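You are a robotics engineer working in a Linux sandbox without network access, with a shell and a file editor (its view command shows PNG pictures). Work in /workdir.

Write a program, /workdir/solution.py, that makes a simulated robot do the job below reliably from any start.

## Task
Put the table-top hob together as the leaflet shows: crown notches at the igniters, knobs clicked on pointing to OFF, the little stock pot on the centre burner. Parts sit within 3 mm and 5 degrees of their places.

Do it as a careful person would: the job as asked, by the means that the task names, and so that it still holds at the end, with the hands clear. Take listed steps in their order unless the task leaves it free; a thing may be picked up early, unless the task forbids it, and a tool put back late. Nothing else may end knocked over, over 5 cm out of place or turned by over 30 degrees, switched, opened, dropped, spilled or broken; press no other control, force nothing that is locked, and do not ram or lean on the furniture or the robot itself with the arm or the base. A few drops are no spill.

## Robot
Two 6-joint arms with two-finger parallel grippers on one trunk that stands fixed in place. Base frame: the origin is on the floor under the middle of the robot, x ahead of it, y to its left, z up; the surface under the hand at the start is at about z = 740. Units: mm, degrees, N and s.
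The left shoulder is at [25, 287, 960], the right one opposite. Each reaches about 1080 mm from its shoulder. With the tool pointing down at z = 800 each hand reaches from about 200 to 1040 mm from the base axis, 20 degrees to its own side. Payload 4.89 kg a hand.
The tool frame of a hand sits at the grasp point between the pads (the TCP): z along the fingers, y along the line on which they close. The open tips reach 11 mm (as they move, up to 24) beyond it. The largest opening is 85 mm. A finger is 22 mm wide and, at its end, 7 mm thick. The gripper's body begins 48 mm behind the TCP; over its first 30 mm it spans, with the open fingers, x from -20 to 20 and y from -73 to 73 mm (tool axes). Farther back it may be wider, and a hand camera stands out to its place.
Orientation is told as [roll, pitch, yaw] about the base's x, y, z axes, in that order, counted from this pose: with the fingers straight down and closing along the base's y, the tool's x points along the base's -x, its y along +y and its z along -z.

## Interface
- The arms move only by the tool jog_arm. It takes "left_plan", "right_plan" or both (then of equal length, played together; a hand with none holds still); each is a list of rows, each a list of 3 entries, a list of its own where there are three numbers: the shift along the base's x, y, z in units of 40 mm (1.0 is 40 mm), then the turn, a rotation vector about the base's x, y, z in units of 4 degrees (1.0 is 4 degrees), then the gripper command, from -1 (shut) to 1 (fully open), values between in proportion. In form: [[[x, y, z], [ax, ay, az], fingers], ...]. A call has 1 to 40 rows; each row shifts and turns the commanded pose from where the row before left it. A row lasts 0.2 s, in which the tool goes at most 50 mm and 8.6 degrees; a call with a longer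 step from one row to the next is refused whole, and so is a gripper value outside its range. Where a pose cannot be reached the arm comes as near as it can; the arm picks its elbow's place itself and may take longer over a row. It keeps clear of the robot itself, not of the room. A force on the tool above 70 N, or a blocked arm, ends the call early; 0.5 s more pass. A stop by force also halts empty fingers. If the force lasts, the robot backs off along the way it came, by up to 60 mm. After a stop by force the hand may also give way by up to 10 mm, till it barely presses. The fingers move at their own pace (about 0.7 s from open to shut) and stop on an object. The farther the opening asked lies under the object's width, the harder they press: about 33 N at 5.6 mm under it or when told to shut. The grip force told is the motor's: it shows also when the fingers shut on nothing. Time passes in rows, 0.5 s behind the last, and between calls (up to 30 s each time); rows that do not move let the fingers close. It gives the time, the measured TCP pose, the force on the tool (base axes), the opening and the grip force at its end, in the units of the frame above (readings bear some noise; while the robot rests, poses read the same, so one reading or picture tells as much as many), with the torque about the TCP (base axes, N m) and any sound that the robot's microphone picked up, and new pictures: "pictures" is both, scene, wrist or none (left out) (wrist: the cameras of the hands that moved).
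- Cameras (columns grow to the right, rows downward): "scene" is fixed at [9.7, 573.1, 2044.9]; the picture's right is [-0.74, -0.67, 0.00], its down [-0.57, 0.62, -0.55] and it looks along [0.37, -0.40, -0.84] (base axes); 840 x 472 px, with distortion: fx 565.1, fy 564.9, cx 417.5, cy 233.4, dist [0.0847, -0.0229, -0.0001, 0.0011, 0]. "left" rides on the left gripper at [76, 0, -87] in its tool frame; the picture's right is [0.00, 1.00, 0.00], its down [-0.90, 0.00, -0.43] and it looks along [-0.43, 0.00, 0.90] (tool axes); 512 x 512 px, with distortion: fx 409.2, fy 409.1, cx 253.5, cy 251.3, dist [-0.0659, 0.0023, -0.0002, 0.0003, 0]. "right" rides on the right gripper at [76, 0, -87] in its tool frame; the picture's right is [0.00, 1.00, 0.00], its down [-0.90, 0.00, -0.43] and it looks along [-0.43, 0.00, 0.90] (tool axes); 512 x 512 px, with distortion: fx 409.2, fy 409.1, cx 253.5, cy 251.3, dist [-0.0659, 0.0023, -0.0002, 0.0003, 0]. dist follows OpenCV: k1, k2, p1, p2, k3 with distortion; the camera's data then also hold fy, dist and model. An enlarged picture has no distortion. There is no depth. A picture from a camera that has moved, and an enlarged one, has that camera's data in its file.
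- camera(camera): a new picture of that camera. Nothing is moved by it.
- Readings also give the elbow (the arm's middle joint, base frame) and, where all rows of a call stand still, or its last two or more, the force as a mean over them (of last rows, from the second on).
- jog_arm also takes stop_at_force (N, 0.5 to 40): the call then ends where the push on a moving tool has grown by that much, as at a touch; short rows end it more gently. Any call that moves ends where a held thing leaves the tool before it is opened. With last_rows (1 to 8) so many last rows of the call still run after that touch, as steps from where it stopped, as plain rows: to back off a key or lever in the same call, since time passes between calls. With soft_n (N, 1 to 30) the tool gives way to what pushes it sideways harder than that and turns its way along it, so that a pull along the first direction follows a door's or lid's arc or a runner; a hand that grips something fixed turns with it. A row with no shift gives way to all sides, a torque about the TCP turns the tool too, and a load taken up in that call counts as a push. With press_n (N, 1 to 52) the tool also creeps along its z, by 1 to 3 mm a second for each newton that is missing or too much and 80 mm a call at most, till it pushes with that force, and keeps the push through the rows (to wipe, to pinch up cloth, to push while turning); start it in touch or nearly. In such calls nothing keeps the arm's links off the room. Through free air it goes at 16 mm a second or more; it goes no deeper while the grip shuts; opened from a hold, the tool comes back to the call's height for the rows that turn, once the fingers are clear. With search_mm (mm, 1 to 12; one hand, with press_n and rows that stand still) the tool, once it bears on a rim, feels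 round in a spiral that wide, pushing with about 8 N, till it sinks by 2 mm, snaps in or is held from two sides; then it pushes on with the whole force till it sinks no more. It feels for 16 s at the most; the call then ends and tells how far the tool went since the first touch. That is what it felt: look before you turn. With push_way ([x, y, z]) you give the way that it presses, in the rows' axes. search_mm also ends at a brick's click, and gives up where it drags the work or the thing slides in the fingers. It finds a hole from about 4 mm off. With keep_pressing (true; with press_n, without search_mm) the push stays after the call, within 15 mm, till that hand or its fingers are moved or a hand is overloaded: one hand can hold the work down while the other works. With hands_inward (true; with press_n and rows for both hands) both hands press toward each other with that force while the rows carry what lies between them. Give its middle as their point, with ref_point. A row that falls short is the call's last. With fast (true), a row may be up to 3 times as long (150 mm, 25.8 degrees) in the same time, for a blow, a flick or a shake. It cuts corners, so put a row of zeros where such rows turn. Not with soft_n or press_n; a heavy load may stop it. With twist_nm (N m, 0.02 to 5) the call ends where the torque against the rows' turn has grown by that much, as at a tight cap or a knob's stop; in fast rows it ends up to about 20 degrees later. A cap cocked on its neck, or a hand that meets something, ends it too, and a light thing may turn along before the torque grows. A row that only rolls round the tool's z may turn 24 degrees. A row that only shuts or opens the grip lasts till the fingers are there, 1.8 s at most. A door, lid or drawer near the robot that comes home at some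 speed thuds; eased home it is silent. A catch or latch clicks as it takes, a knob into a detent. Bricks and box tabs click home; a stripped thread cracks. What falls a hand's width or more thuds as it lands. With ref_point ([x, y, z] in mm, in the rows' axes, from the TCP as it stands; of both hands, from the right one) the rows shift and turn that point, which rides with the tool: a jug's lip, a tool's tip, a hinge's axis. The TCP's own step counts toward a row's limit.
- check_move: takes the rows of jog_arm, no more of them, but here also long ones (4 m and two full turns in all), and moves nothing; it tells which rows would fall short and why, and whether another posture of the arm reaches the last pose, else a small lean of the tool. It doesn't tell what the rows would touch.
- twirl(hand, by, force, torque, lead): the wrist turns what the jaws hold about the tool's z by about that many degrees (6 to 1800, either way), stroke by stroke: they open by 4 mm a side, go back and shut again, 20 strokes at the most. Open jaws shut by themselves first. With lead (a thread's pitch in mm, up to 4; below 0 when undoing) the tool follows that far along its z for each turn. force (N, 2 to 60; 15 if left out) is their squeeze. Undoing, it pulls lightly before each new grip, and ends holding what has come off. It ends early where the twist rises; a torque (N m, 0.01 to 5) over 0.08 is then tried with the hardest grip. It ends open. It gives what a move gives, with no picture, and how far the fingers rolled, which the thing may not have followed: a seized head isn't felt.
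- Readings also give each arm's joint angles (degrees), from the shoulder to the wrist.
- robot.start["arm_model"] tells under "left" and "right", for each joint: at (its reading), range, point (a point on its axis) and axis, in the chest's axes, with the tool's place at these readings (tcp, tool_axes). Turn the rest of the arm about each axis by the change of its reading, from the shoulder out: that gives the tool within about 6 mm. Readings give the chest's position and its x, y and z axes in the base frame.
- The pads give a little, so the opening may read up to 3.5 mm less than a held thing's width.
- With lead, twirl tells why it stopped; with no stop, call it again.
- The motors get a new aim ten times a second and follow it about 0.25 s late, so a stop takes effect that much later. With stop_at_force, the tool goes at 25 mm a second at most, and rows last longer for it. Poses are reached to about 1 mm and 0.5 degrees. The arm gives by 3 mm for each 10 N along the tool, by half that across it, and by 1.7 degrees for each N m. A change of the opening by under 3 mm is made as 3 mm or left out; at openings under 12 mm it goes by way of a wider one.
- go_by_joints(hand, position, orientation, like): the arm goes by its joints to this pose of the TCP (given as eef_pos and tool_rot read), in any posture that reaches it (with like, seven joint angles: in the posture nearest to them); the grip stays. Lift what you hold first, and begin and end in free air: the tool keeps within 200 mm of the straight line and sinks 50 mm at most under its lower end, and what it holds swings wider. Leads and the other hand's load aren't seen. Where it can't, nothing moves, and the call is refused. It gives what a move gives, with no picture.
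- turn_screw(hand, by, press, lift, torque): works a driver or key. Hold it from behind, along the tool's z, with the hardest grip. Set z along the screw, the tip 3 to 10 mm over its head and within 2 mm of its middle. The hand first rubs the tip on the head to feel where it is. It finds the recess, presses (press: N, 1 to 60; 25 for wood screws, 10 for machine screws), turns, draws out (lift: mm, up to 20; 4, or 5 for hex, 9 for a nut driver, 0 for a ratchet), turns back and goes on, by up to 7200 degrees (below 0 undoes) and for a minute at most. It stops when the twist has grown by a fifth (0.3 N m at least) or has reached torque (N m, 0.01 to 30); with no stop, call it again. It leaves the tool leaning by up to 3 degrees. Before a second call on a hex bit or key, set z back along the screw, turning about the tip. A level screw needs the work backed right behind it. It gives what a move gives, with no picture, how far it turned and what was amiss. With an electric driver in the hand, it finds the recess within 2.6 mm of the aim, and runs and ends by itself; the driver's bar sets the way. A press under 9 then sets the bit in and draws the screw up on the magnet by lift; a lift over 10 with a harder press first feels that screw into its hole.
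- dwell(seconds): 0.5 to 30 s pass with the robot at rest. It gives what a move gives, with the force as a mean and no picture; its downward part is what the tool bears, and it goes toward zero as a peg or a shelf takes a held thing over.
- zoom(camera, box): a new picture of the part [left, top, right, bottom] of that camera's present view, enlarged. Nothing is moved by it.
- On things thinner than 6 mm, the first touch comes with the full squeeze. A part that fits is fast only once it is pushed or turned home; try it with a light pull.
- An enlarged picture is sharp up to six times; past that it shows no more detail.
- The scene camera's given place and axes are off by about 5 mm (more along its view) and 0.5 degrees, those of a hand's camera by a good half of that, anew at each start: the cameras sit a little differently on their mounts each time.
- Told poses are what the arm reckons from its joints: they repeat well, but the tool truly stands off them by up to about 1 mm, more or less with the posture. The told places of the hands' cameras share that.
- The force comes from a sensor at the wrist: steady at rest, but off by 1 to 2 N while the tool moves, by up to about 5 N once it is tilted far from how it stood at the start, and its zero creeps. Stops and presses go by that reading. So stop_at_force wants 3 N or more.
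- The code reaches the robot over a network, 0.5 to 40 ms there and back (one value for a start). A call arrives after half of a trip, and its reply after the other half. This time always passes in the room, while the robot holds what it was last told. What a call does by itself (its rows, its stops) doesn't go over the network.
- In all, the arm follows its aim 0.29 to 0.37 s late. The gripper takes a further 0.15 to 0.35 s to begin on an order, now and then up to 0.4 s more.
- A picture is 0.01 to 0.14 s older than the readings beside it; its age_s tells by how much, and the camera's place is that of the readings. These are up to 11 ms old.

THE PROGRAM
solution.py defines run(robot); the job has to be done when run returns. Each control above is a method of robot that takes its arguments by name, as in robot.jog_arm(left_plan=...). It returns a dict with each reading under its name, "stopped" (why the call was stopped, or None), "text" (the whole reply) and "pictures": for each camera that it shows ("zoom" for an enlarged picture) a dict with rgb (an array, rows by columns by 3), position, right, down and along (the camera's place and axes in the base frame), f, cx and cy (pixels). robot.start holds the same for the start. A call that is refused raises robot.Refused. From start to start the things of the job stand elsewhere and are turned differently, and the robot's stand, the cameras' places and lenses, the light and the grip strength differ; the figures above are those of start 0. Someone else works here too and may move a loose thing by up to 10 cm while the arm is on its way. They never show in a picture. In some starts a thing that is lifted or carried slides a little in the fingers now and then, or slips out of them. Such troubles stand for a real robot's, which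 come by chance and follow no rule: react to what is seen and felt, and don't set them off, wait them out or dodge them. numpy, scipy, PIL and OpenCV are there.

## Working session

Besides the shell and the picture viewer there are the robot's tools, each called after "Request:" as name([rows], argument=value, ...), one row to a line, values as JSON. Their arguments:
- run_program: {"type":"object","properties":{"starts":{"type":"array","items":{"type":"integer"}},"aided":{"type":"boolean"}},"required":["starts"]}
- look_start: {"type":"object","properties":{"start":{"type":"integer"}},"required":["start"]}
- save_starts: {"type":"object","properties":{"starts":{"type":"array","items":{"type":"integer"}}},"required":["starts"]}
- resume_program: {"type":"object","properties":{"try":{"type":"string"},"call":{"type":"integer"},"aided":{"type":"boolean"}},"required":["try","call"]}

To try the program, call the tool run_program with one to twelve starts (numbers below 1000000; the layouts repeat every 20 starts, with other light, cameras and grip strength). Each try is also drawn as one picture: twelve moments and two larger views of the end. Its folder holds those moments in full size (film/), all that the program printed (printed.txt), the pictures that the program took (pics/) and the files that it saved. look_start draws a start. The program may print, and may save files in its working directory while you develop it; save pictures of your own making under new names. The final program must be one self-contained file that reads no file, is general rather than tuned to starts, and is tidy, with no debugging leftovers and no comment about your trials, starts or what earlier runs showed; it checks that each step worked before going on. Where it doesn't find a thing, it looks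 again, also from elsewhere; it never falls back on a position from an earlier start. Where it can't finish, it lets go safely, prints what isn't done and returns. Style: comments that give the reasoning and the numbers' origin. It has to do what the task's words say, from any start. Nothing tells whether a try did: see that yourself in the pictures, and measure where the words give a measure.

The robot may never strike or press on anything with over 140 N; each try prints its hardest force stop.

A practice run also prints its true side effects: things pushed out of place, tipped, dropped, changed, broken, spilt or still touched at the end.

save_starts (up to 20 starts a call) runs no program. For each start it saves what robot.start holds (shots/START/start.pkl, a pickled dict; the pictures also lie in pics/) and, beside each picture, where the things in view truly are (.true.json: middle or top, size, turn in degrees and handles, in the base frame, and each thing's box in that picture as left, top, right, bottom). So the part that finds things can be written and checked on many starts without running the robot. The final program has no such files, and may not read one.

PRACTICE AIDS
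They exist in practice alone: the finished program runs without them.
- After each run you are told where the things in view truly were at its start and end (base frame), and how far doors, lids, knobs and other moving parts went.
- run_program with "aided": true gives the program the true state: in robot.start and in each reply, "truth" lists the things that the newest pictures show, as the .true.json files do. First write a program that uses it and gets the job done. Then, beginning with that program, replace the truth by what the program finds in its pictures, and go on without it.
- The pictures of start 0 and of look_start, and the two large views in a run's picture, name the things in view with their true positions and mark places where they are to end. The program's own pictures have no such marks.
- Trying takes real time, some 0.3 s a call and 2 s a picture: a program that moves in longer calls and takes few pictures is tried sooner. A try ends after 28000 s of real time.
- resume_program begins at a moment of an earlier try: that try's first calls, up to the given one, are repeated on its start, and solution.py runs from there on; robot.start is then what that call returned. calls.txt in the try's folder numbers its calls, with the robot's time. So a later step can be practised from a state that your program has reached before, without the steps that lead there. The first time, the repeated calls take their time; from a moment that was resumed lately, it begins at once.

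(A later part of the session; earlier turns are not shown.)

```bash
cd /workdir; cat src/g_work.py
```

```text
# ---------------------------------------------------------------- planning a grip

ROOM = 11.0  # how much wider than a part the fingers come down over it
SLACK = 5.0  # and how much they open to let it go
CANT = 7.0  # the pot's lip stands out 4 mm, so a pad that lies on lip and wall over 32 mm leans by this
SNAP = 1.4  # how far a knob goes down as it clicks
TRIES = 8  # goes at one seat
HOVER = 28.0  # height over its seat from which a part is lined up


def grip_pose(kind, spot, yaw, lean):
    """The hand in the part's frame. Leaning lowers a corner of the pads, so the tips go up."""
    rise = 8 * abs(np.sin(np.radians(lean)))
    cant = -CANT * np.sign(spot[1]) if kind is POT else 0
    return pose(yaw=yaw) @ pose(np.add(spot, (0, 0, rise)), 0, lean, cant) @ pose((0, 0, tip_depth(kind.width)))


def hover_pose(kind, hand):
    """Over the seat and a little beyond it, so that the camera sees it past the part."""
    return shifted(hand, (0, 0, HOVER) + pose(yaw=yaw_of(hand))[:3, 0] * (0 if kind.large else kind.shape.radius))


def rate_grips(bench, arm, kind, where, lean, thing, opening):
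    """The grips with which this arm gets at a part standing there: (spot, yaw, merit, hand)."""
    points = np.vstack([hand_points(round(kind.width + extra), 3) for extra in (0, opening)])
    grips = []
    for spot in kind.spots:
        for yaw in kind.yaws:
            hand = where @ grip_pose(kind, spot, yaw, lean)
            needed = [hand, shifted(hand, (0, 0, 130 if kind is POT else 80))]
            if not all(map(arm.reaches, needed + [hover_pose(kind, hand)] * (opening == SLACK))):
                continue
            cloud = apply(hand, points)
            gap = bench.gaps(cloud, thing, 1.0).min()
            if gap > -1 and cloud[:, 2].min() > TABLE - 0.5:
                # The tips always end close over something, so room at the sides is judged 6 mm higher.
                room = bench.gaps(cloud + (0, 0, 6), thing, 6.0).min()
                troubles = sum(apart(hand, old) < 60 and abs(wrap(yaw_of(hand) - yaw_of(old))) < 25
                               for old in bench.mishaps)
                grips.append((spot, yaw, 4 * gap + room - abs(arm.posture(hand)[1]) / 90 - 3 * troubles, hand))
    return grips


Plan = collections.namedtuple("Plan", "merit arm thing grip seat turn")


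def plans(bench, things, seat, lean):
    """Every way to bring one of the things to the seat in one go."""
    kind = seat.kind
    for arm in bench.arms:
        puts = rate_grips(bench, arm, kind, arm.hob @ seat.at, lean, things[0], SLACK)
        for thing in things if puts else ():
            for spot, yaw, merit, hand in rate_grips(bench, arm, kind, thing.at, lean, thing, ROOM):
                # The camera should see a crown's notch, and look across a grate.
                merit -= 2 * np.cos(np.radians(yaw)) * (kind.period == 360) + 3 * (spot[0] > 0) + abs(lean) / 4
                for put_spot, put_yaw, put_merit, put in puts:
                    if put_spot == spot and (put_yaw - yaw) % (kind.period or 1) == 0:
                        yield Plan(merit + put_merit - abs(arm.spin(hand, put)) / 90, arm, thing,
                                   grip_pose(kind, spot, yaw, lean), seat, put_yaw - yaw)


def relay_seats(bench, thing):
    """The free spots on the panel where a small part can wait for a new grip."""
    rim = Shape().circle(thing.kind.shape.radius, 5).points
    return [Seat("relay", thing.kind, *spot[:3, 3]) for spot in RELAYS
            if not thing.kind.large and bench.gaps(apply(bench.hob @ spot, rim), thing).min() > 2]


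def choose_plan(bench, things, seat):
    """An upright hand if it reaches; else a small lean, a change of hands, or a greater lean."""
    waiting = any(apart(things[0].at, bench.hob @ spot) < 10 for spot in RELAYS)
    relays = [] if waiting else relay_seats(bench, things[0])
    for targets, leans in (([seat], [0]), ([seat], [-10, 10]), (relays, [0]), (relays, [-10, 10, -20, 20]),
                           ([seat] + relays, [-20, 20, -30, 30])):
        options = [plan for target in targets for lean in leans for plan in plans(bench, things, target, lean)]
        if options:
            return max(options, key=lambda plan: plan.merit)
    raise Hitch("there is no way to grip it")


# ---------------------------------------------------------------- picking and placing


def take(bench, arm, thing, grip):
    kind = thing.kind
    arm.order = kind.width + ROOM
    bench.travel(arm, thing.at @ grip @ pose((0, 0, 60)))
    view = arm.close_up(kind, thing.at)
    where, support = fit(kind.shape, thing.at, [view], (2, 2, 0.2, 0.2, 0.2, 1.5 * bool(kind.period)), 2.5)
    if support < LIKELY or colour_share(kind, view, where) < 0.4:
        raise Hitch("it isn't where it was")
    thing.at, hand = where, where @ grip
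    # Two stages: the second makes up for what the first was off by.
    arm.move(hand @ pose((0, 0, 14)), stride=5, stop_at_force=6)
    arm.feel(hand, stride=4, stop_at_force=6)
    if arm.miss(hand) > 2.5:
        raise Hitch("the fingers met something")
    arm.grip(0)
    arm.load, arm.held, arm.origin = thing, inverse(arm.at) @ thing.at, arm.at
    if abs(arm.opening - kind.width) > 3:
        let_go(arm)
        raise Hitch("the grip isn't of the right width")


def holding(arm):
    return arm.load is not None and arm.opening > max(0.8, arm.load.kind.width - 6)


def look_at_load(arm):
    """Finds how the part sits in the fingers now: it may have sagged or slid."""
    if not holding(arm):
        raise Hitch("it slipped out")
    kind, expected = arm.load.kind, arm.at @ arm.held
    view = arm.close_up(kind, expected)
    tips = arm.at @ pose((0, 0, 5 - tip_depth(kind.width)))
    turns = grid(span(8, 2), span(16, 2), [0]) if kind.large else grid(span(5, 5), span(20, 5), [0])
    poses = [tips @ nudge(np.r_[0, 0, 0, turn]) @ inverse(tips) @ expected for turn in turns]
    shifts = grid(span(8, 1), [0], span(6, 1)) @ arm.at[:3, :3].T
    scores = scan(kind.shape, view, poses, shifts, 1.5)
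    turn, shift = np.unravel_index(scores.argmax(), scores.shape)
    loose = (1, 1, 0.7, 1.5, 1.5, 1.5 * bool(kind.period))
    kept, slid = (fit(kind.shape, start, [view], loose) for start in (expected, shifted(poses[turn], shifts[shift])))
    where, support = slid if slid[1] > kept[1] + 0.06 else kept
    if support < LIKELY:
        raise Hitch("it can't be made out in the fingers")
    if kind is POT:
        # No handle shows, but a pot that has gone sideways has swung about the fingers.
        (x0, y0, _), (x1, y1, _) = (apply(inverse(at), tips[:3, 3]) for at in (expected, where))
        where = where @ pose(yaw=np.degrees(np.arctan2(y1, x1) - np.arctan2(y0, x0)))
    arm.held = inverse(arm.at) @ where


def sight_seat(arm, seat):
    """The seat's pose as this same camera sees it now, so that its errors cancel with the load's."""
    where = arm.hob @ seat.at
    if seat.landmark is None:
        return where
    shape = Shape().add(seat.landmark).add(arm.load.kind.shape, inverse(where) @ arm.at @ arm.held, edges=False)
    view = arm.picture(where[:3, 3], max(55, 1.2 * seat.landmark.radius))
    seen, support = fit(shape, where, [view], (1.5, 1.5, 0.1, 0, 0, 0), 2.0)
    if support < LIKELY:
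        raise Hitch("its seat doesn't look right")
    return seen


def put(bench, arm, seat, turn):
    def hand_for(where):
        return where @ pose(yaw=turn) @ inverse(arm.held)

    arm.move(shifted(arm.at, (0, 0, 30)), stride=8)
    look_at_load(arm)
    hover = hover_pose(seat.kind, hand_for(arm.hob @ seat.at))
    bench.travel(arm, bench.lifted(arm, hover, hover, 8)[0])
    look_at_load(arm)
    hand = hand_for(sight_seat(arm, seat))
    fingers = apply(hand, hand_points(round(seat.kind.width), 3))
    if not arm.reaches(hand, 0) or bench.gaps(fingers, arm.load, 1.0).min() < -2.5:
        raise Hitch("it has slid too far in the fingers")
    bench.travel(arm, shifted(hand, (0, 0, HOVER)))
    for height in (19, 12):
        arm.move(shifted(hand, (0, 0, height)), stride=5, stop_at_force=6)
    sink(arm, seat.kind, hand)
    let_go(arm)


def sink(arm, kind, hand):
    """Lowers the part till its seat bears it."""
    def proud():
        if not holding(arm):
            raise Hitch("it slipped out")
        return arm.at[2, 3] - hand[2, 3] - SNAP * (kind is KNOB)

    arm.feel(shifted(hand, (0, 0, -3)), stride=2, stop_at_force=7 if kind is POT else 4)  # it weighs 7 N
    if proud() > 1.2:
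        # It stands on a lead-in: push a little harder, and give way sideways.
        arm.rise(-3 - proud(), stride=1.5, stop_at_force=10, soft_n=2)
    if proud() > 2.5 and not kind.large:
        arm.jog([STILL] * 3, press_n=10, search_mm=4, push_way=[0, 0, -1])
    if proud() > 2.5:
        raise Hitch("it doesn't sink into its seat")
    if kind is KNOB:
        # A push fit takes 30 N at most, for which the arm gives 9 mm. It lets go again at over 15 N.
        arm.rise(-18, stride=1.5, stop_at_force=30)
        if not arm.rise(6, stride=1, stop_at_force=4) or proud() > 2:
            raise Hitch("it hasn't clicked on")


def let_go(arm):
    arm.load.at, arm.load = arm.at @ arm.held, None
    arm.grip(arm.opening + SLACK + 1)
    arm.move(arm.at @ pose((0, 0, 45)), stride=10)


def set_down(bench, arm, grip):
    """Puts the load on a free spot of the panel, or else back where it came from."""
    kind, hands = arm.load.kind, []
    for seat in relay_seats(bench, arm.load):
        for yaw in range(0, 360, 15):
            hand = arm.hob @ seat.at @ pose(yaw=yaw) @ grip
            fingers = apply(hand, hand_points(round(kind.width + SLACK), 3))
            if arm.reaches(hand) and bench.gaps(fingers + (0, 0, 2), arm.load).min() > 1:
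                hands.append(hand)
    hand = min(hands, key=lambda hand: arm.miss(hand) + abs(arm.spin(arm.at, hand)), default=arm.origin)
    arm.rise(HOVER, stride=5, stop_at_force=30)
    bench.travel(arm, shifted(hand, (0, 0, HOVER)))
    arm.feel(hand, stride=3, stop_at_force=4)
    let_go(arm)


def recover(bench, plan):
    """Leaves the hand empty and clear, and the part to be looked for again."""
    arm = plan.arm
    bench.mishaps.append(arm.at)
    plan.thing.doubted = True
    with contextlib.suppress(Hitch):
        if holding(arm):
            set_down(bench, arm, plan.grip)
    with contextlib.suppress(Hitch):
        if holding(arm):
            arm.rise(-150, stride=4, stop_at_force=4)
        if arm.load:
            let_go(arm)
        else:
            arm.move(arm.at @ pose((0, 0, 45)), stride=10)


def fault(arm, thing, seat):
    """What is wrong with the way the part sits, or None. The limits are a little under the task's.

    Nothing centres the pot, so there the limit also leaves a millimetre for the error in measuring.
    """
    off = inverse(arm.hob @ seat.at) @ thing.at
    if np.hypot(*off[:2, 3]) > (2.0 if seat.kind is POT else 2.7) or abs(off[2, 3]) > 2:
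        return "it sits off its place"
    if tilt_of(off) > 4.5 or abs(wrap(yaw_of(off), seat.kind.period or 1)) > 4:
        return "it sits askew"
    return None


def bring(bench, seat):
    """Takes a part to its seat, or to the panel on its way there."""
    things = bench.loose(seat.kind)
    # One that is already on the hob goes first, since it may be in the way.
    on_hob = [thing for thing in things if thing.at[2, 3] > TABLE + PLATE - 10]
    plan = choose_plan(bench, on_hob[:1] or things, seat)
    arm, thing = plan.arm, plan.thing
    try:
        take(bench, arm, thing, plan.grip)
        put(bench, arm, plan.seat, plan.turn)
        arm = bench.measure(arm, thing)
        if thing.support < LIKELY:
            raise Hitch("it isn't where it was put")
    except Hitch:
        recover(bench, plan)
        raise
    if plan.seat is seat:
        problem = fault(arm, thing, seat)
        if problem:
            raise Hitch(problem)
        seat.thing = thing


def assemble(bench):
    bench.find_hob()
    for arm in bench.arms:
        bench.calibrate(arm)
    bench.search()
    for seat in bench.seats:
        tries = 0
        while not seat.thing:
            tries += 1
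            if tries > TRIES:
                return  # what follows would stand on it or come out of order
            if bench.lacking(seat.kind) > 0:
                bench.search()
            if not bench.loose(seat.kind):
                raise Hitch(f"{seat.name}: it is nowhere to be seen")
            try:
                bring(bench, seat)
            except Hitch as hitch:
                print(f"{seat.name}: {hitch}")


def run(robot):
    bench = Bench(robot)
    try:
        assemble(bench)
    except Hitch as hitch:
        print(hitch)
    with contextlib.suppress(Hitch):
        bench.park(bench.busy or bench.arms[0])
    left = [seat.name for seat in bench.seats if not seat.thing]
    print("Not done: " + ", ".join(left) if left else "The hob is put together.")
```

```bash
cd /workdir; cat src/c_vision.py src/e_find.py; cat dev/hooks.py dev/resume.py dev/mk.sh dev/mkr.sh dev/sum.sh dev/before.sh; cat dev/dv.py; nproc; free -g; ls runs
```

```text
# ---------------------------------------------------------------- seeing


class View:
    """An enlarged (so undistorted) picture, with the camera's corrected pose."""

    def __init__(self, picture, mount, blocked=None):
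        self.rgb = picture["rgb"].astype(np.float32)
        self.size = np.array(self.rgb.shape[1::-1])
        self.f, self.centre = picture["f"], np.array([picture["cx"], picture["cy"]])
        self.told = np.eye(4)
        axes = np.column_stack([picture[key] for key in ("right", "down", "along")])
        self.told[:3, :3] = Rotation.from_matrix(axes).as_matrix()
        self.told[:3, 3] = picture["position"]
        self.pose = self.told @ mount
        self.smooth = cv2.GaussianBlur(self.rgb, (0, 0), 0.9)
        self.blocked = np.zeros(self.rgb.shape[:2], np.uint8) if blocked is None else blocked
        self.maps = {}

    def project(self, points, camera=None):
        local = apply(inverse(self.pose if camera is None else camera), points)
        return self.f * local[..., :2] / np.maximum(local[..., 2:], 1.0) + self.centre

    def on_level(self, pixels, z):
        """The points at height z that these pixels show."""
        rays = np.c_[(pixels - self.centre) / self.f, np.ones(len(pixels))] @ self.pose[:3, :3].T
        return self.pose[:3, 3] + rays * (z - self.pose[2, 3]) / np.minimum(rays[:, 2:], -0.1)

    def scale(self, point):
        """Pixels per mm at that point."""
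        return self.f / max(apply(inverse(self.pose), point)[2], 1.0)

    def cover(self, points):
        """Marks the outline of these points as hidden, with 3 pixels to spare."""
        hull = cv2.convexHull(np.clip(self.project(points), -9999, 9999).astype(np.int32))
        cv2.fillConvexPoly(self.blocked, hull, 1)
        cv2.polylines(self.blocked, [hull], True, 1, 7)

    def shows(self, pixels):
        inside = ((pixels > 3) & (pixels < self.size - 4)).all(-1)
        col, row = np.moveaxis(np.where(inside[..., None], pixels, 0).astype(int), -1, 0)
        return inside & (self.blocked[row, col] == 0)

    def sample(self, pixels):
        return cv2.remap(self.smooth, pixels.astype(np.float32), None, cv2.INTER_LINEAR,
                         borderMode=cv2.BORDER_REPLICATE)

    def edges_of(self, shape, where):
        """The shape's edge points that this picture shows: their indices, pixels and normals."""
        pixels = self.project(apply(where, shape.points))
        keep = self.shows(pixels) & shape.seen_from(apply(inverse(where), self.pose[:3, 3]))
        way = self.project(apply(where, shape.points + 0.1 * shape.tangents)) - pixels
        normals = way[:, ::-1] * [1, -1] / (np.linalg.norm(way, axis=1, keepdims=True) + 1e-9)
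        return np.flatnonzero(keep), pixels[keep], normals[keep]

    def crossings(self, pixels, normals, reach):
        """Edges met along each normal within reach pixels: offsets and strengths (0 to 1)."""
        offsets = span(reach + 2, 1.0)
        strip = self.sample(pixels[:, None] + normals[:, None] * offsets[:, None])
        slope = np.linalg.norm(strip[:, 2:] - strip[:, :-2], axis=2) / 2
        before, at, after = slope[:, :-2], slope[:, 1:-1], slope[:, 2:]
        peak = (at > before) & (at >= after)
        fine = 0.5 * (before - after) / np.minimum(before - 2 * at + after, -1e-6)
        # Contrast counts against the brightness there, so that black on dark felt is an edge too.
        contrast = at / (strip[:, 2:-2].mean(2) + 40)
        return offsets[2:-2] + np.clip(fine, -0.5, 0.5), peak * contrast**2 / (contrast**2 + 0.05**2)

    def edge_maps(self, spread):
        """For each of 8 directions, how strong an edge of that direction lies within spread pixels."""
        if spread not in self.maps:
            blur = max(0.9, 0.45 * spread)
            image = np.log(cv2.GaussianBlur(self.rgb, (0, 0), blur) + 25)
            dx = cv2.Sobel(image, cv2.CV_32F, 1, 0) * (blur / 8)
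            dy = cv2.Sobel(image, cv2.CV_32F, 0, 1) * (blur / 8)
            cos2, sin2 = (dx * dx - dy * dy).sum(2), (2 * dx * dy).sum(2)
            power = np.hypot(cos2, sin2) + 1e-9
            strength = power / (power + 0.035**2)
            disc = cv2.getStructuringElement(cv2.MORPH_ELLIPSE, (2 * spread + 1,) * 2)
            maps = []
            for angle in np.arange(8) * np.pi / 4:
                match = np.maximum(cos2 * np.cos(angle) + sin2 * np.sin(angle), 0) / power
                maps.append(cv2.dilate(np.round(250 * match**3 * strength).astype(np.uint8), disc))
            self.maps[spread] = np.array(maps)
        return self.maps[spread]


def scan(shape, view, poses, shifts, step, most=70):
    """Edge match (0 to 1) of the shape for each of the poses with each of the shifts."""
    maps = view.edge_maps(int(0.55 * step * view.scale(poses[0][:3, 3])))
    free = np.pad(view.blocked[1:-1, 1:-1] == 0, 1).ravel()
    to_camera = inverse(view.pose)
    moves = (to_camera[:3, :3] @ shifts.T).astype(np.float32)
    some = shape.thinned(2 * most)
    scores = np.zeros((len(poses), len(shifts)), np.float32)
    for score, where in zip(scores, poses):
        seen = some.seen_from(apply(inverse(where), view.pose[:3, 3]))
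        points = apply(where, some.points[seen])
        way = view.project(points + some.tangents[seen] @ where[:3, :3].T) - view.project(points)
        bins = np.round(np.arctan2(-way[:, 0], way[:, 1]) * 8 / np.pi).astype(int) % 8
        x, y, depth = apply(to_camera, points).T.astype(np.float32)[..., None] + moves[:, None]
        scale = np.float32(view.f) / depth
        col = np.clip(x * scale + np.float32(view.centre[0] + 0.5), 0, view.size[0] - 1).astype(np.int32)
        row = np.clip(y * scale + np.float32(view.centre[1] + 0.5), 0, view.size[1] - 1).astype(np.int32)
        index = row * np.int32(view.size[0]) + col
        shown = free[index]
        total = (maps.ravel()[index + bins[:, None] * free.size] * shown).sum(0) / 250
        # What is out of sight doesn't count against a place, as long as half of the shape shows.
        score[:] = total / np.maximum(shown.sum(0), max(0.5 * len(points), 1))
    return scores


def fit(shape, where, views, loose, reach=1.5, mount_loose=(0,) * 6):
    """Pulls the shape's edges onto those in the pictures.

    loose tells how far the pose may give along and about the shape's own axes (mm, degrees), and
    reach how far off its edges may be at first. With mount_loose the camera's place on the hand
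    gives too, and the views are corrected. Returns the pose and the share of edges found.
    """
    loose = np.r_[loose, mount_loose].astype(float)
    axes = np.eye(12)[loose > 0]
    hold = np.diag(loose[loose > 0] ** -2)
    start, cameras, change = where, [view.pose for view in views], np.zeros(len(axes))

    def pixels_at(view, camera, points, change):
        full = change @ axes
        return view.project(apply(start @ nudge(full[:6]), points), camera @ nudge(full[6:]))

    for widths in ((1.0, 0.7, 0.5, 0.35), (0.35, 0.25, 0.15, 0.1, 0.0, 0.0, 0.0)):
        base, sights = change.copy(), []
        for view, camera in zip(views, cameras):
            index, pixels, normals = view.edges_of(shape, where)
            if len(index) < 12:
                continue
            pixel_reach = reach * view.scale(where[:3, 3])
            moved = [pixels_at(view, camera, shape.points[index], base + 0.01 * axis)
                     for axis in np.eye(len(axes))]
            slopes = ((np.array(moved) - pixels) * normals).sum(2).T / 0.01
            found = view.crossings(pixels, normals, 2 * widths[0] * pixel_reach + 3)
            sights.append((slopes, pixel_reach, *found))
        if not sights:
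            return start, 0.0
        for width in widths:
            matrix, pull, hits = hold.copy(), -hold @ change, []
            for slopes, pixel_reach, offsets, strengths in sights:
                sigma = max(width * pixel_reach, 0.8)
                misses = offsets - (slopes @ (change - base))[:, None]
                weights = strengths * np.exp(-0.5 * (misses / sigma) ** 2)
                hits.append((strengths * (np.abs(misses) < 1.3)).max(1))
                # The 0.15 lets an edge that isn't there count as missing.
                weights /= (weights.sum(1, keepdims=True) + 0.15) * sigma**2
                matrix += slopes.T @ (weights.sum(1)[:, None] * slopes)
                pull += slopes.T @ (weights * misses).sum(1)
            change = change + np.linalg.solve(matrix, pull)
        where = start @ nudge((change @ axes)[:6])
        for view, camera in zip(views, cameras):
            view.pose = camera @ nudge((change @ axes)[6:])
    return where, float(np.concatenate(hits).mean())


# ---------------------------------------------------------------- finding the parts


def coloured(rgb, colour):
    """Which pixels could be of that colour. Brass and steel are white where they mirror a lamp."""
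    red, green, blue = np.moveaxis(rgb, -1, 0)
    if colour == "felt":
        return (green > 1.08 * red) & (green > 1.15 * blue) & (green > 25)
    warm = red > 0.93 * green
    if colour == "black":
        return warm & (red < 90) & (blue > 0.33 * red)
    if colour == "brass":
        return warm & (red > 40) & ((blue < 0.42 * red) | (red > 200))
    return warm & (red > 55) & (blue > 0.52 * red)


def colour_share(kind, view, where, shifts=np.zeros((1, 3))):
    """For each shift, the share of the part's top that has the right colour."""
    if kind.colour is None:
        return np.ones(len(shifts))
    pixels = view.project(apply(where, kind.skin[::4]) + shifts[:, None])
    col, row = np.moveaxis(np.clip(pixels + 0.5, 0, view.size - 1).astype(int), -1, 0)
    shown = view.shows(pixels)
    right = coloured(view.smooth, kind.colour)[row, col] & shown
    return (right.sum(1) + 0.5) / (shown.sum(1) + 0.5)


def leanings(most):
    """Upright, and leaning every way in steps of some 10 degrees."""
    return [nudge(np.r_[0, 0, 0, pose(yaw=way)[:3, 0] * tilt]) for tilt in np.arange(0, most + 1, 10)
            for way in np.linspace(0, 360, 1 + int(0.55 * tilt), endpoint=False)]


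def candidates(kind, view, places, step, count):
    """The best few of these places for an upright part, roughly posed."""
    places = places[view.shows(view.project(places))]
    if not len(places):
        return []
    middle = places.mean(0)
    turn = {KNOB: 30}.get(kind, 4 if kind.large else 360)
    poses = [pose(middle, yaw) for yaw in np.arange(0, 180, turn)]
    shares = colour_share(kind, view, poses[0], places - middle)
    places, shares = places[shares > 0.4], shares[shares > 0.4]
    scores = scan(kind.shape, view, poses, places - middle, step) * shares
    best, found = scores.max(0), []
    while len(found) < count and best.max(initial=0) > 0.25:
        index = best.argmax()
        found.append(shifted(poses[scores[:, index].argmax()], places[index] - middle))
        best[np.hypot(*(places - places[index])[:, :2].T) < 0.6 * kind.shape.radius] = 0
    return found


def at_depth(kind, rough, views):
    """Slides a guess along the first picture's line of sight till the second picture agrees."""
    ray = apply(rough, (0, 0, kind.shape.top / 2)) - views[0].pose[:3, 3]
    shifts = np.outer(span(40, 2), ray / np.linalg.norm(ray))[:, None] + grid(span(4, 2), span(4, 2), [0])
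    shifts = shifts.reshape(-1, 3)
    return shifted(rough, shifts[sum(scan(kind.shape, view, [rough], shifts, 3) for view in views).argmax()])


def refine(kind, rough, views, slack):
    """The pose of a part that is within slack mm of rough, however it is turned or leans."""
    middle = pose((0, 0, kind.shape.top / 2))
    centre = (rough @ middle)[:3, 3]
    step = max(slack / 3, 1.0 / views[0].scale(centre))
    shifts = grid(span(slack, step), span(slack, step), span(slack, 1.5 * step))
    if kind.large:
        leans, yaws = [np.eye(4)], yaw_of(rough) + span(4, 1)
    else:
        leans, yaws = leanings(30), np.arange(0, 180, 15) if kind is KNOB else [yaw_of(rough)]
    poses = [pose(centre) @ lean @ pose(yaw=yaw) @ inverse(middle) for lean in leans for yaw in yaws]
    scores = sum(scan(kind.shape, view, poses, shifts, step) for view in views)
    best = scores.max(1)
    tries = []
    for index in {best[:len(yaws)].argmax(), *np.argsort(-best)[:2]}:
        where = shifted(poses[index], shifts[scores[index].argmax()])
        give = 2 if kind.large else 4
        loose = (step, step, step, give, give, give if kind.period else 0)
        tries.append(fit(kind.shape, where, views, loose, max(step, 1.5)))
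    # Most parts lie flat, so a lean has to show in the edges.
    where, support = max(tries, key=lambda tried: tried[1] - 0.002 * tilt_of(tried[0]))
    if kind.shape.key:
        poses = [where @ pose(yaw=yaw) for yaw in np.arange(0, 360, 100 / kind.shape.radius / 2)]
        scores = sum(scan(kind.shape.key, view, poses, np.zeros((1, 3)), 0.8) for view in views)
        where, support = fit(kind.shape, poses[scores.argmax()], views, (1, 1, 1, 2, 2, 3), 1.0)
    return where, support * min(1.0, 1.4 * np.mean([colour_share(kind, view, where) for view in views]))


def felt_patches(view):
    """The trays, as far as this picture shows them; their 4 mm rims are taken in."""
    mask = (coloured(view.smooth, "felt") & (view.blocked == 0)).astype(np.uint8)
    mask = cv2.morphologyEx(mask, cv2.MORPH_OPEN, np.ones((5, 5), np.uint8))
    patches = []
    for contour in cv2.findContours(mask, cv2.RETR_EXTERNAL, cv2.CHAIN_APPROX_SIMPLE)[0]:
        if cv2.contourArea(contour) > 3000:
            corners = view.on_level(contour[:, 0], TABLE + TRAY)[:, None, :2] + grid((-4, 4), (-4, 4))
            hull = cv2.convexHull(corners.reshape(-1, 2).astype(np.float32))
            patches.append(Shape().slab(cv2.approxPolyDP(hull, 1.0, True)[:, 0], TABLE + TRAY + 1))
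    return patches


# ======== development hooks (not part of the solution)
import sys, time, pickle, traceback, os
np.set_printoptions(precision=2, suppress=True, linewidth=200)
_LOG = open("log.txt", "w", buffering=1)
_T = {"t": 0.0, "n": 0, "calls": 0, "bench": None}
def _log(*a): print(f"[{_T['calls']} {_T['t']:.0f}s]", *a, file=_LOG)
def _p(w): return f"{w[:3,3].round(2)} y{yaw_of(w):.1f} t{tilt_of(w):.1f}"
def _h(w): return _p(inverse(_T["bench"].hob) @ w) if _T["bench"].hob is not None else _p(w)
_print = print
def print(*a, **k):
    _print(*a, **k)
    if "file" not in k: _log("PRINT", *a)
_binit = Bench.__init__
def _bi(self, robot): _binit(self, robot); _T["bench"] = self
Bench.__init__ = _bi
_jog = Arm.jog
def _j(self, rows, **o):
    r = _jog(self, rows, **o); _T["t"] = r["t"]; _T["calls"] += 1
    extra = [l[:200] for l in r["text"].split("\n") if l and not l.startswith(("left_", "right_", "chest", "t:")) and "joints allow" not in l]
    if o or extra or not np.any([np.abs(np.r_[x]).max() for x in rows]):
        _log("  jog", self.side, len(rows), o, _h(self.at), "F", r[self.side + "_contact_force"], "w", self.opening, extra)
    return r
Arm.jog = _j
_pic = Arm.picture
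def _pc(self, point, radius):
    v = _pic(self, point, radius); _T["calls"] += 1; v.n = _T["calls"]
    os.makedirs("v", exist_ok=True)
    cv2.imwrite(f"v/{v.n}.png", v.rgb[..., ::-1].astype(np.uint8))
    pickle.dump(dict(f=v.f, centre=v.centre, told=v.told, mount=self.mount, at=self.at, opening=self.opening, hob=self.hob, side=self.side, held=self.held, load=self.load and self.load.kind.name), open(f"v/{v.n}.pkl", "wb"))
    return v
Arm.picture = _pc
_fit = fit
def fit(shape, where, views, loose, *a, **k):
    w, s = _fit(shape, where, views, loose, *a, **k)
    who = sys._getframe(1).f_code.co_name
    if who not in ("refine",):
        d = inverse(where) @ w
        _log("  fit", who, [v.n for v in views], _h(w), "d", d[:3, 3].round(2), turn_between(np.eye(4), d).round(1), f"s{s:.2f}")
    return w, s
_refine = refine
def refine(kind, rough, views, slack):
    w, s = _refine(kind, rough, views, slack)
    _log("  refine", kind.name, [v.n for v in views], _h(rough), "->", _h(w), f"s{s:.2f}")
    return w, s
_cal = Bench.calibrate
def _c(self, arm):
    _cal(self, arm); _log("CAL", arm.side, arm.hob[:3, 3].round(2), turn_between(np.eye(4), arm.hob).round(2), arm.mount[:3, 3].round(2))
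Bench.calibrate = _c
_sur = Bench.survey
def _s(self, centre, *a):
    _log("SURVEY", apply(inverse(self.hob), centre).round(), a)
    try: return _sur(self, centre, *a)
    except Hitch as h: _log("  survey hitch", h); raise
Bench.survey = _s
_acc = Bench.accept
def _a(self, found, least):
    n = list(self.things); _acc(self, found, least)
    for t in self.things:
        if t not in n: _log("  FOUND", t.kind.name, _h(t.at), f"s{t.support:.2f}")
Bench.accept = _a
_cand = candidates
def candidates(kind, view, places, step, count):
    out = _cand(kind, view, places, step, count)
    for w in out: _log("  cand", kind.name, _h(w), f"c{scan(kind.shape, view, [w], np.zeros((1, 3)), step)[0, 0] * colour_share(kind, view, w)[0]:.2f}")
    return out
_cp = choose_plan
def choose_plan(bench, things, seat):
    t = time.process_time(); p = _cp(bench, things, seat)
    _log("PLAN", seat.name, "->", p.seat.name, p.arm.side, _h(p.thing.at), "grip", _p(p.grip), "turn", p.turn, f"merit {p.merit:.1f} cpu {time.process_time()-t:.1f}")
    return p
_lal = look_at_load
def look_at_load(arm):
    old = arm.held; _lal(arm); d = arm.held @ inverse(old)
    _log("  held", _p(arm.held), "moved", (arm.held - old)[:3, 3].round(2), turn_between(old, arm.held).round(1))
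_sink = sink
def sink(arm, kind, hand, *a):
    _log("  goal", _h(hand), "now off", (arm.at - hand)[:3, 3].round(2), turn_between(hand, arm.at).round(1))
    try: _sink(arm, kind, hand, *a)
    finally: _log("  SUNK", kind.name, "off", (arm.at - hand)[:3, 3].round(2), turn_between(hand, arm.at).round(1))
_fault = fault
def fault(arm, thing, seat):
    f = _fault(arm, thing, seat); _log("RESULT", seat.name, _p(inverse(arm.hob @ seat.at) @ thing.at), f"s{thing.support:.2f}", f); return f
_run = run
def run(robot):
    try: _run(robot)
    except Exception:
        _log(traceback.format_exc()); raise
    finally: _print(f"t {_T['t']:.0f} cpu {time.process_time():.0f}")
_slab = Shape.slab
def _sl(self, corners, top): self.corners = corners; return _slab(self, corners, top)
Shape.slab = _sl
def _dump(bench):
    st = bench.arms[0].robot.start
    start = {"arm_model": st["arm_model"], "chest position": st["chest position"],
             "pictures": {s: {k: st["pictures"][s][k] for k in ("f", "cx", "cy")} for s in ("left", "right")}}
    os.makedirs("state", exist_ok=True)
    pickle.dump(dict(start=start, arms=[(a.mount, a.hob, a.order) for a in bench.arms], hob=bench.hob,
                     things=[(t.kind.name, t.at, t.support, t.doubted) for t in bench.things],
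                     seats=[bench.things.index(s.thing) if s.thing else None for s in bench.seats],
                     trays=[t.corners for t in bench.trays], busy=bench.busy and bench.busy.side, mishaps=bench.mishaps),
                open(f"state/{_T['calls']}.pkl", "wb"))
_bring = bring
def bring(bench, seat): _dump(bench); return _bring(bench, seat)
_search = Bench.search
def _se(self): _dump(self); return _search(self)
Bench.search = _se


# ======== resume harness
import base64
class _Proxy:
    def __init__(self, robot, start): self._r, self.start = robot, start
    def __getattr__(self, k): return getattr(self._r, k)
def _restore(robot):
    S = pickle.loads(base64.b64decode(_STATE))
    start = dict(robot.start if "left_eef_pos" in robot.start else robot.dwell(seconds=0.5)); start.update(S["start"])
    for p in start["pictures"].values(): p["rgb"] = np.zeros((512, 512, 3))
    b = Bench(_Proxy(robot, start)); b.hob = S["hob"]; b.mishaps = S["mishaps"]
    for a, (m, h, o) in zip(b.arms, S["arms"]): a.mount, a.hob, a.order = m, h, o
    K = {s.kind.name: s.kind for s in b.seats}
    for n, at, s, d in S["things"]:
        b.things.append(Thing(K[n], at, s)); b.things[-1].doubted = d
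    for s, i in zip(b.seats, S["seats"]): s.thing = None if i is None else b.things[i]
    b.trays = [Shape().slab(c, TABLE + TRAY + 1) for c in S["trays"]]
    b.busy = {a.side: a for a in b.arms}.get(S["busy"])
    return b
def _go(b):
    b.find_hob = lambda: None; b.calibrate = lambda arm: None
    assemble(b); b.park(b.busy or b.arms[0])
def run(robot):
    try: _go(_restore(robot))
    except Exception:
        _log(traceback.format_exc()); raise
cd /workdir && cat src/*.py dev/hooks.py $@ > solution.py && python -c "import ast;ast.parse(open('solution.py').read())" && date
#!/bin/sh
# dev/mkr.sh state.pkl [extra]
cd /workdir; cat src/*.py dev/hooks.py dev/resume.py $2 > solution.py; echo "_STATE = '$(base64 -w0 $1)'" >> solution.py
#!/bin/sh
# summary of runs: dev/sum.sh 013
for d in /workdir/runs/$1_*; do echo "== $d: $(grep -c RESULT $d/log.txt) results; $(tail -n 1 $d/printed.txt)"; grep -E "PRINT|Error|Traceback|heard|-> relay" $d/log.txt | grep -v "heard: snap'" | sed -E 's/jog.*(heard[^]]*)\].*/\1/' | cut -c1-170; done
#!/bin/sh
# dev/before.sh run pattern nth lines_before lines_after
f=/workdir/runs/$1/log.txt; n=$(grep -n -E "PRINT.*$2" $f | sed -n "${3:-1}p" | cut -d: -f1)
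a=$((n-${4:-6})); sed -n "$a,$((n+${5:-0}))p" $f | /workdir/dev/lg.sh
import sys,glob,pickle,os,json
exec(''.join(open(f).read() for f in sorted(glob.glob('/workdir/src/*.py'))))
from scipy.optimize import least_squares
np.set_printoptions(precision=2,suppress=True,linewidth=160)
def shots(run): return pickle.load(open(glob.glob(f'/workdir/runs/{run:03d}_*/shots.pkl')[0],'rb'))
def draw(view, items, k=1, gamma=0.7):
    im=(255*(view.rgb/255)**gamma).astype(np.uint8)[...,::-1].copy()
    im=cv2.resize(im,None,fx=k,fy=k,interpolation=cv2.INTER_CUBIC)
    im[cv2.resize(view.blocked,None,fx=k,fy=k,interpolation=cv2.INTER_NEAREST)>0]//=2
    for shape,where in items:
        i,p,n=view.edges_of(shape,where)
        if not len(i): continue
        o,s=view.crossings(p,n,3); hit=(s*(np.abs(o)<1.3)).max(1)
        for q,h in zip(p,hit):
            cv2.circle(im,tuple(np.round(((q+.5)*k-.5)*8).astype(int)),8,(0,255,0) if h>.4 else (255,0,255),-1,cv2.LINE_AA,3)
    return im
def tile(ims,cols,name,size=None):
    if size: ims=[cv2.resize(i,None,fx=size/max(i.shape[:2]),fy=size/max(i.shape[:2]),interpolation=cv2.INTER_AREA) for i in ims]
    H=max(i.shape[0] for i in ims);W=max(i.shape[1] for i in ims)
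    ims=[cv2.copyMakeBorder(i,0,H-i.shape[0],0,W-i.shape[1],0) for i in ims]
    while len(ims)%cols: ims.append(ims[0]*0)
    cv2.imwrite(name,np.vstack([np.hstack(ims[i:i+cols]) for i in range(0,len(ims),cols)]))
def locate(shape,where,view,r=6,zs=(0,),step=0.7):
    sh=grid(span(r,step),span(r,step),zs); sc=scan(shape,view,[where],sh,step)[0]
    return shifted(where,sh[sc.argmax()])
def bundle(build, x0, prior, groups, sig=(3,2,1.5,1,1,0.8)):
    """build(x)-> list per view of (view, shape, where, camera pose)"""
    x=np.array(x0,float)
    for s in sig:
        obs=[]
        for v,sh,w,cam in build(x):
            v.pose=cam
            i,p,n=v.edges_of(sh,w); o,st=v.crossings(p,n,3*s+1)
            wt=st*np.exp(-.5*(o/s)**2); wt/=wt.sum(1,keepdims=True)+.15
            obs.append((i,p,n,(wt*o).sum(1)/(wt.sum(1)+1e-9),np.sqrt(wt.sum(1))))
        def res(x):
            r=[(((v.project(apply(w,sh.points[i]),cam)-p)*n).sum(1)-o)*wt for (v,sh,w,cam),(i,p,n,o,wt) in zip(build(x),obs)]
            return np.concatenate(r+[(x-x0)/prior])
        r0=res(x); J=np.array([(res(x+1e-3*e)-r0)/1e-3 for e in np.eye(len(x))]).T
        x=x-np.linalg.lstsq(J,r0,rcond=None)[0]
    return x, np.sqrt(np.mean(res(x)**2)), np.sqrt(np.diag(np.linalg.inv(J.T@J)))
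def load(run,start): return pickle.load(open(f'/workdir/runs/{run:03d}_start{start}/shots.pkl','rb'))
def VV(S,k):
    p=S[k]; return View(p,S['mount_'+p['hand']],p['blocked'].copy())
SETS=[(8,0),(8,12)]+[(9,s) for s in (21,23,26,28,30,33,38,39)]
def plane(v,W,o,eu,ev,ur,vr,k,tick=5):
    """rectify onto plane; u to the right, v up"""
    us=np.arange(ur[0],ur[1],1/k); vs=np.arange(vr[1],vr[0],-1/k)
    P=np.array(o,float)+us[None,:,None]*np.array(eu,float)+vs[:,None,None]*np.array(ev,float)
    im=cv2.remap(v.rgb,v.project(apply(W,P)).astype(np.float32),None,cv2.INTER_LINEAR); im=(255*(im/255)**.6).astype(np.uint8)[...,::-1].copy(); ov=im.copy()
    if not tick: return im
    for t in np.arange(np.ceil(ur[0]/tick)*tick,ur[1],tick):
        c=int(round((t-ur[0])*k)); cv2.line(ov,(c,0),(c,9999),(255,255,0),1); cv2.putText(im,f'{t:.0f}',(c+1,len(vs)-3),0,.33,(0,0,255),1)
    for t in np.arange(np.ceil(vr[0]/tick)*tick,vr[1],tick):
        c=int(round((vr[1]-t)*k)); cv2.line(ov,(0,c),(9999,c),(255,255,0),1); cv2.putText(im,f'{t:.0f}',(1,c-2),0,.33,(0,0,255),1)
    return cv2.addWeighted(im,.8,ov,.2,0)
import re
TRUTH={}
for l in open('/workdir/all_truth.txt'):
    if l.startswith('=='): _s=int(l.split()[1]); TRUTH[_s]=[]; continue
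    m=re.match(r'\s+(.*?) \[(.*?)\] \[(.*?)\] (\S+)(.*)',l)
    n=m[1].replace('burner ','').replace('knob bezel','bezel').replace('little stock ','').replace('ringed ','').replace('brass control ','')
    c=np.array(eval(m[2]),float); c[2]-=eval(m[3])[2]/2
    TRUTH[_s].append((n,c,float(m[4])+90))
KINDS=[v for v in list(globals().values()) if isinstance(v,Kind)]
def RV(run,n):
    """a view saved by the hooks, and its record"""
    d=run if os.path.isdir(str(run)) else glob.glob(f'/workdir/runs/{run}*')[0]
    r=pickle.load(open(f'{d}/v/{n}.pkl','rb')); t=r['told']
    v=View(dict(rgb=cv2.imread(f'{d}/v/{n}.png')[...,::-1],f=r['f'],cx=r['centre'][0],cy=r['centre'][1],right=t[:3,0],down=t[:3,1],along=t[:3,2],position=t[:3,3]),r['mount'])
    for ranges in hand_boxes(r['opening'])[0]: v.cover(apply(r['at'],grid(*ranges)))
    v.r=r
    return v
2
               total        used        free      shared  buff/cache   available
Mem:               3           0           3           0           0           3
Swap:              0           0           0
002_start0
003_start0
004_start0
005_start0
006_start0
007_start0
007_start12
008_start0
008_start12
009_start21
009_start23
009_start26
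009_start28
009_start30
009_start33
009_start38
009_start39
010_start0
011_start0
012_start0
013_start1
013_start11
013_start14
013_start3
013_start6
013_start8
014_start1
015_start1
016_start1
017_start11
017_start14
017_start2
017_start3
017_start6
017_start8
```

```bash
cd /workdir; sh dev/sum.sh 017; cat dev/lg.sh
```

```text
== /workdir/runs/017_start11: 19 results; t 1225 cpu 118
[198 258s] PRINT inner crown: it doesn't sink into its seat
[266 404s] PRINT small crown: it has slid too far in the fingers
[469 820s] PRINT left bezel: it sits askew
[503 895s] PRINT middle bezel: stopped in row 11 (right hand): the held thing left the tool; the commanded pose is now the measured one
[609 1107s] PRINT right knob: it isn't where it was
[662 1225s] PRINT The hob is put together.
== /workdir/runs/017_start14: 3 results; t 791 cpu 92
[194 242s] PRINT inner crown: the fingers met something
[266 393s] PRINT small crown: the hand fell short
[293 448s] PRINT small crown: the hand fell short
[322 504s] PRINT small crown: the hand fell short
[351 561s] PRINT small crown: the hand fell short
[380 617s] PRINT small crown: the hand fell short
[407 672s] PRINT small crown: the hand fell short
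[436 728s] PRINT small crown: the hand fell short
[465 785s] PRINT small crown: the hand fell short
[466 791s] PRINT Not done: small crown, ring cover, inner cover, medium cover, small cover, left grate, middle grate, right grate, left bezel, middle bezel, right bezel, 
== /workdir/runs/017_start2: 12 results; t 1019 cpu 330
[260 416s]   heard: thud', 'stopped in row 14 (right hand): the held thing left the tool; the commanded pose is now the measured one'
[262 420s] PRINT small crown: stopped in row 14 (right hand): the held thing left the tool; the commanded pose is now the measured one
[280 454s] PRINT small crown: the grip isn't of the right width
[500 940s] PRINT middle bezel: stopped in row 20 (right hand): the held thing left the tool; the commanded pose is now the measured one
[518 974s] PRINT middle bezel: the grip isn't of the right width
[527 984s] PRINT middle bezel: there is no way to grip it
[527 984s] PRINT middle bezel: there is no way to grip it
[527 984s] PRINT middle bezel: there is no way to grip it
[527 984s] PRINT middle bezel: there is no way to grip it
[527 984s] PRINT middle bezel: there is no way to grip it
[527 984s] PRINT middle bezel: there is no way to grip it
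[528 1019s] PRINT Not done: middle bezel, right bezel, left knob, middle knob, right knob, pot
== /workdir/runs/017_start3: 18 results; t 1264 cpu 127
[195 235s] PRINT inner crown: the grip isn't of the right width
[245 331s] PLAN small crown -> relay right [  22.87 -427.16  -55.09] y70.0 t0.1 grip [ 0.    0.   33.47] y-120.0 t0.0 turn 0 merit 18.0 cpu 2.9
[254 359s] PRINT small crown: stopped in row 7 (right hand): the held thing left the tool; the commanded pose is now the measured one
[261 368s] PLAN small crown -> relay right [  22.87 -427.4   -54.92] y69.8 t0.1 grip [ 0.    0.   33.47] y-90.0 t0.0 turn 0 merit 17.7 cpu 2.9
[368 594s] PLAN small cover -> relay right [ 107.51 -332.32  -54.81] y-0.3 t0.1 grip [ 0.    0.   25.28] y30.0 t0.0 turn 0 merit 19.7 cpu 3.4
[564 1030s]   heard: pop'
[570 1042s] PRINT left knob: it hasn't clicked on
[672 1264s] PRINT The hob is put together.
== /workdir/runs/017_start6: 18 results; t 1232 cpu 125
[239 339s] PLAN small crown -> relay right [  22.9  -426.8   -53.94] y69.9 t0.1 grip [ 0.    0.   33.47] y-120.0 t0.0 turn 0 merit 18.0 cpu 3.1
[347 569s] PLAN small cover -> relay right [ 107.76 -332.33  -53.86] y0.1 t0.1 grip [ 0.    0.   25.28] y15.0 t0.0 turn 0 merit 19.7 cpu 3.6
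[542 998s]   heard: pop'
[548 1011s] PRINT left knob: it hasn't clicked on
[648 1232s] PRINT The hob is put together.
== /workdir/runs/017_start8: 16 results; t 1576 cpu 212
[595 1135s] PRINT left knob: the hand fell short
[679 1312s] PRINT right knob: the hand fell short
[693 1348s] PRINT right knob: the hand fell short
[707 1384s] PRINT right knob: the hand fell short
[721 1420s] PRINT right knob: the hand fell short
[735 1457s] PRINT right knob: the hand fell short
[749 1494s] PRINT right knob: the hand fell short
[763 1531s] PRINT right knob: the hand fell short
[777 1568s] PRINT right knob: the hand fell short
[778 1576s] PRINT Not done: right knob, pot
#!/bin/sh
sed -E 's/,? ?"?.?stopped in row[^]]*\]/ STOP]/; s/stop_at_force/saf/' "$@" | cut -c1-175
```

```bash
cd /workdir; sh dev/before.sh 017_start3 "clicked" 1 22 22
```

```text
[549 1000s]   fit take [549] [-196.69 -311.89  -63.66] y-90.3 t0.3 d [-0.14 -0.13  0.73] [-0.1  0.3  0.1] s0.78
[550 1003s]   jog right 12 {'saf': 6} [-196.75 -312.15   -6.17] y89.8 t0.6 F [0.5, 0.5, 0.9] w 20.8 []
[551 1005s]   jog right 7 {'saf': 6} [-196.62 -312.13  -19.67] y89.8 t0.6 F [0.7, 0.4, 0.6] w 20.8 []
[552 1006s]   jog right 2 {} [-196.62 -312.13  -19.67] y89.8 t0.2 F [0.7, 0.3, 0.4] w 10.1 []
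[554 1008s]   fit <genexpr> [554] [-196.7  -312.11  -33.12] y-90.2 t0.2 d [0.17 0.05 0.35] [ 0.2 -0.4  0.1] s0.67
[554 1008s]   fit <genexpr> [554] [-196.75 -311.79  -34.15] y-90.4 t0.6 d [-0.11 -0.    2.25] [ 0.1  4.1 -0. ] s0.68
[554 1008s]   held [ -0.    -0.13 -43.65] y180.0 t0.4 moved [-0.18 -0.04  0.35] [-0.2  0.4  0.1]
[556 1015s]   fit <genexpr> [556] [-164.16  166.52   37.52] y-0.2 t0.9 d [ 0.18 -0.7   0.59] [0.1 0.5 0. ] s0.70
[556 1015s]   fit <genexpr> [556] [-164.16  166.52   37.52] y-0.2 t0.9 d [ 0.18 -0.7   0.59] [0.1 0.5 0. ] s0.70
[556 1015s]   held [ -0.18   0.58 -43.07] y180.0 t0.6 moved [-0.18  0.71  0.58] [-0.1 -0.5  0. ]
[557 1015s]   fit sight_seat [557] [-145.38  166.63    9.18] y-0.0 t0.0 d [-0.38 -0.37  0.18] [ 0. -0. -0.] s0.50
[559 1018s]   jog right 5 {'saf': 6} [-145.84  168.33   71.02] y179.8 t0.7 F [0.3, 0.9, 0.1] w 10.1 []
[560 1019s]   jog right 5 {'saf': 6} [-146.43  166.94   64.42] y179.8 t0.7 F [0.4, 0.4, -0.6] w 10.1 []
[560 1019s]   goal [-145.82  167.6    52.24] y-180.0 t0.6 now off [-0.58 -0.64 12.18] [-0.1  0.1 -0.2]
[561 1022s]   jog right 11 {'saf': 4} [-145.91  167.85   54.22] y-179.7 t0.6 F [0.3, 0.6, 1.3] w 10.1 [ STOP]
[562 1025s]   jog right 15 {'saf': 30} [-145.31  167.46   51.72] y-179.8 t0.6 F [-5.0, -5.4, 26.9] w 10.1 ['heard: snap']
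[563 1028s]   jog right 9 {'saf': 4} [-145.31  167.46   51.72] y-179.8 t0.6 F [-3.2, -3.6, 18.1] w 10.1 []
[563 1028s]   SUNK knob off [ 0.52 -0.14 -0.52] [ 0.2 -0.1  0.2]
[564 1030s]   jog right 9 {'saf': 30} [-145.44  167.73   70.82] y-179.7 t0.7 F [0.1, 0.1, -1.2] w 10.1 ['heard: pop']
[566 1034s]   jog right 2 {'saf': 10} [-145.09   83.53   71.7 ] y179.9 t0.3 F [0.2, 0.2, -0.3] w 10.1 []
[567 1037s]   jog right 13 {'saf': 4} [-144.84   83.67   43.8 ] y179.9 t0.2 F [0.1, 1.2, -0.5] w 10.1 []
[568 1038s]   jog right 2 {} [-144.84   83.67   43.8 ] y179.9 t0.2 F [0.2, 0.7, 0.3] w 16.0 []
[570 1042s] PRINT left knob: it hasn't clicked on
[570 1042s] SURVEY [-145.   83.    1.] (150.0, 420, (0, 15, 30, 45))
[573 1051s]   cand knob [-147.24   82.93    0.39] y0.1 t0.1 c0.79
[573 1051s]   cand knob [-154.69   10.35   45.27] y150.1 t0.1 c0.45
[573 1051s]   cand knob [-267.28  165.3   -62.69] y120.1 t0.1 c0.37
[578 1057s]   refine knob [574, 578] [-147.24   82.93    0.39] y0.1 t0.1 -> [-145.5    82.39    0.49] y-0.3 t0.4 s0.81
[578 1057s]   fit locate [574, 578] [-145.57   82.51    0.44] y-0.2 t0.1 d [-0.07  0.12  0.25] [0.  0.  0.1] s0.81
[578 1057s]   refine knob [574, 578] [-145.24   82.93    0.4 ] y0.1 t0.1 -> [-145.5    82.39    0.49] y-0.3 t0.4 s0.81
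[578 1057s]   fit locate [574, 578] [-145.57   82.52    0.44] y-0.2 t0.1 d [-0.07  0.12  0.25] [0.  0.  0.1] s0.81
[579 1057s]   refine knob [575, 579] [-154.69   10.35   45.27] y150.1 t0.1 -> [-152.7     8.09   41.5 ] y89.1 t6.2 s0.10
[579 1057s]   refine knob [575, 579] [-145.37    6.64    6.72] y150.1 t0.1 -> [-145.45    6.28    5.51] y-24.5 t4.7 s0.13
[580 1057s]   refine knob [576, 580] [-267.28  165.3   -62.69] y120.1 t0.1 -> [-270.3   166.27  -67.46] y-13.4 t7.2 s0.04
[580 1057s]   refine knob [576, 580] [-265.51  154.27  -23.5 ] y120.1 t0.1 -> [-264.91  149.54  -22.29] y114.7 t4.3 s0.07
[580 1057s]   FOUND knob [-145.57   82.51    0.44] y-0.2 t0.1 s0.81
[580 1057s] PLAN left knob -> left knob left [-145.57   82.51    0.44] y-0.2 t0.1 grip [ 0.   0.  43.8] y0.0 t0.0 turn 0 merit 17.9 cpu 0.1
[582 1070s]   fit take [582] [-145.34   82.89    0.62] y-0.3 t0.7 d [0.23 0.38 0.18] [-0.1 -0.6 -0.1] s0.76
[583 1073s]   jog left 12 {'saf': 6} [-145.77   82.75   59.19] y-0.5 t0.7 F [-0.2, 0.4, -0.2] w 21.2 []
[584 1075s]   jog left 7 {'saf': 6} [-146.04   82.97   43.89] y0.0 t0.7 F [0.1, 0.9, 0.0] w 21.2 []
[585 1077s]   jog left 2 {} [-146.14   82.87   43.89] y0.0 t0.7 F [0.3, 0.7, -0.1] w 10.1 []
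[587 1079s]   fit <genexpr> [587] [-145.15   82.47   29.43] y0.1 t0.2 d [ 0.42 -0.48 -1.19] [0.1 0.8 0.4] s0.62
[587 1079s]   fit <genexpr> [587] [-145.15   82.47   29.43] y0.1 t0.2 d [ 0.42 -0.48 -1.19] [0.1 0.8 0.4] s0.62
[587 1079s]   held [  0.7   -0.52 -44.48] y0.1 t0.8 moved [ 0.42 -0.48 -1.19] [0.1 0.8 0.4]
[589 1081s]   fit <genexpr> [589] [-127.68  166.34   37.65] y-0.0 t0.3 d [ 0.14 -0.05 -0.02] [-0.2 -0.5 -0.1] s0.68
```

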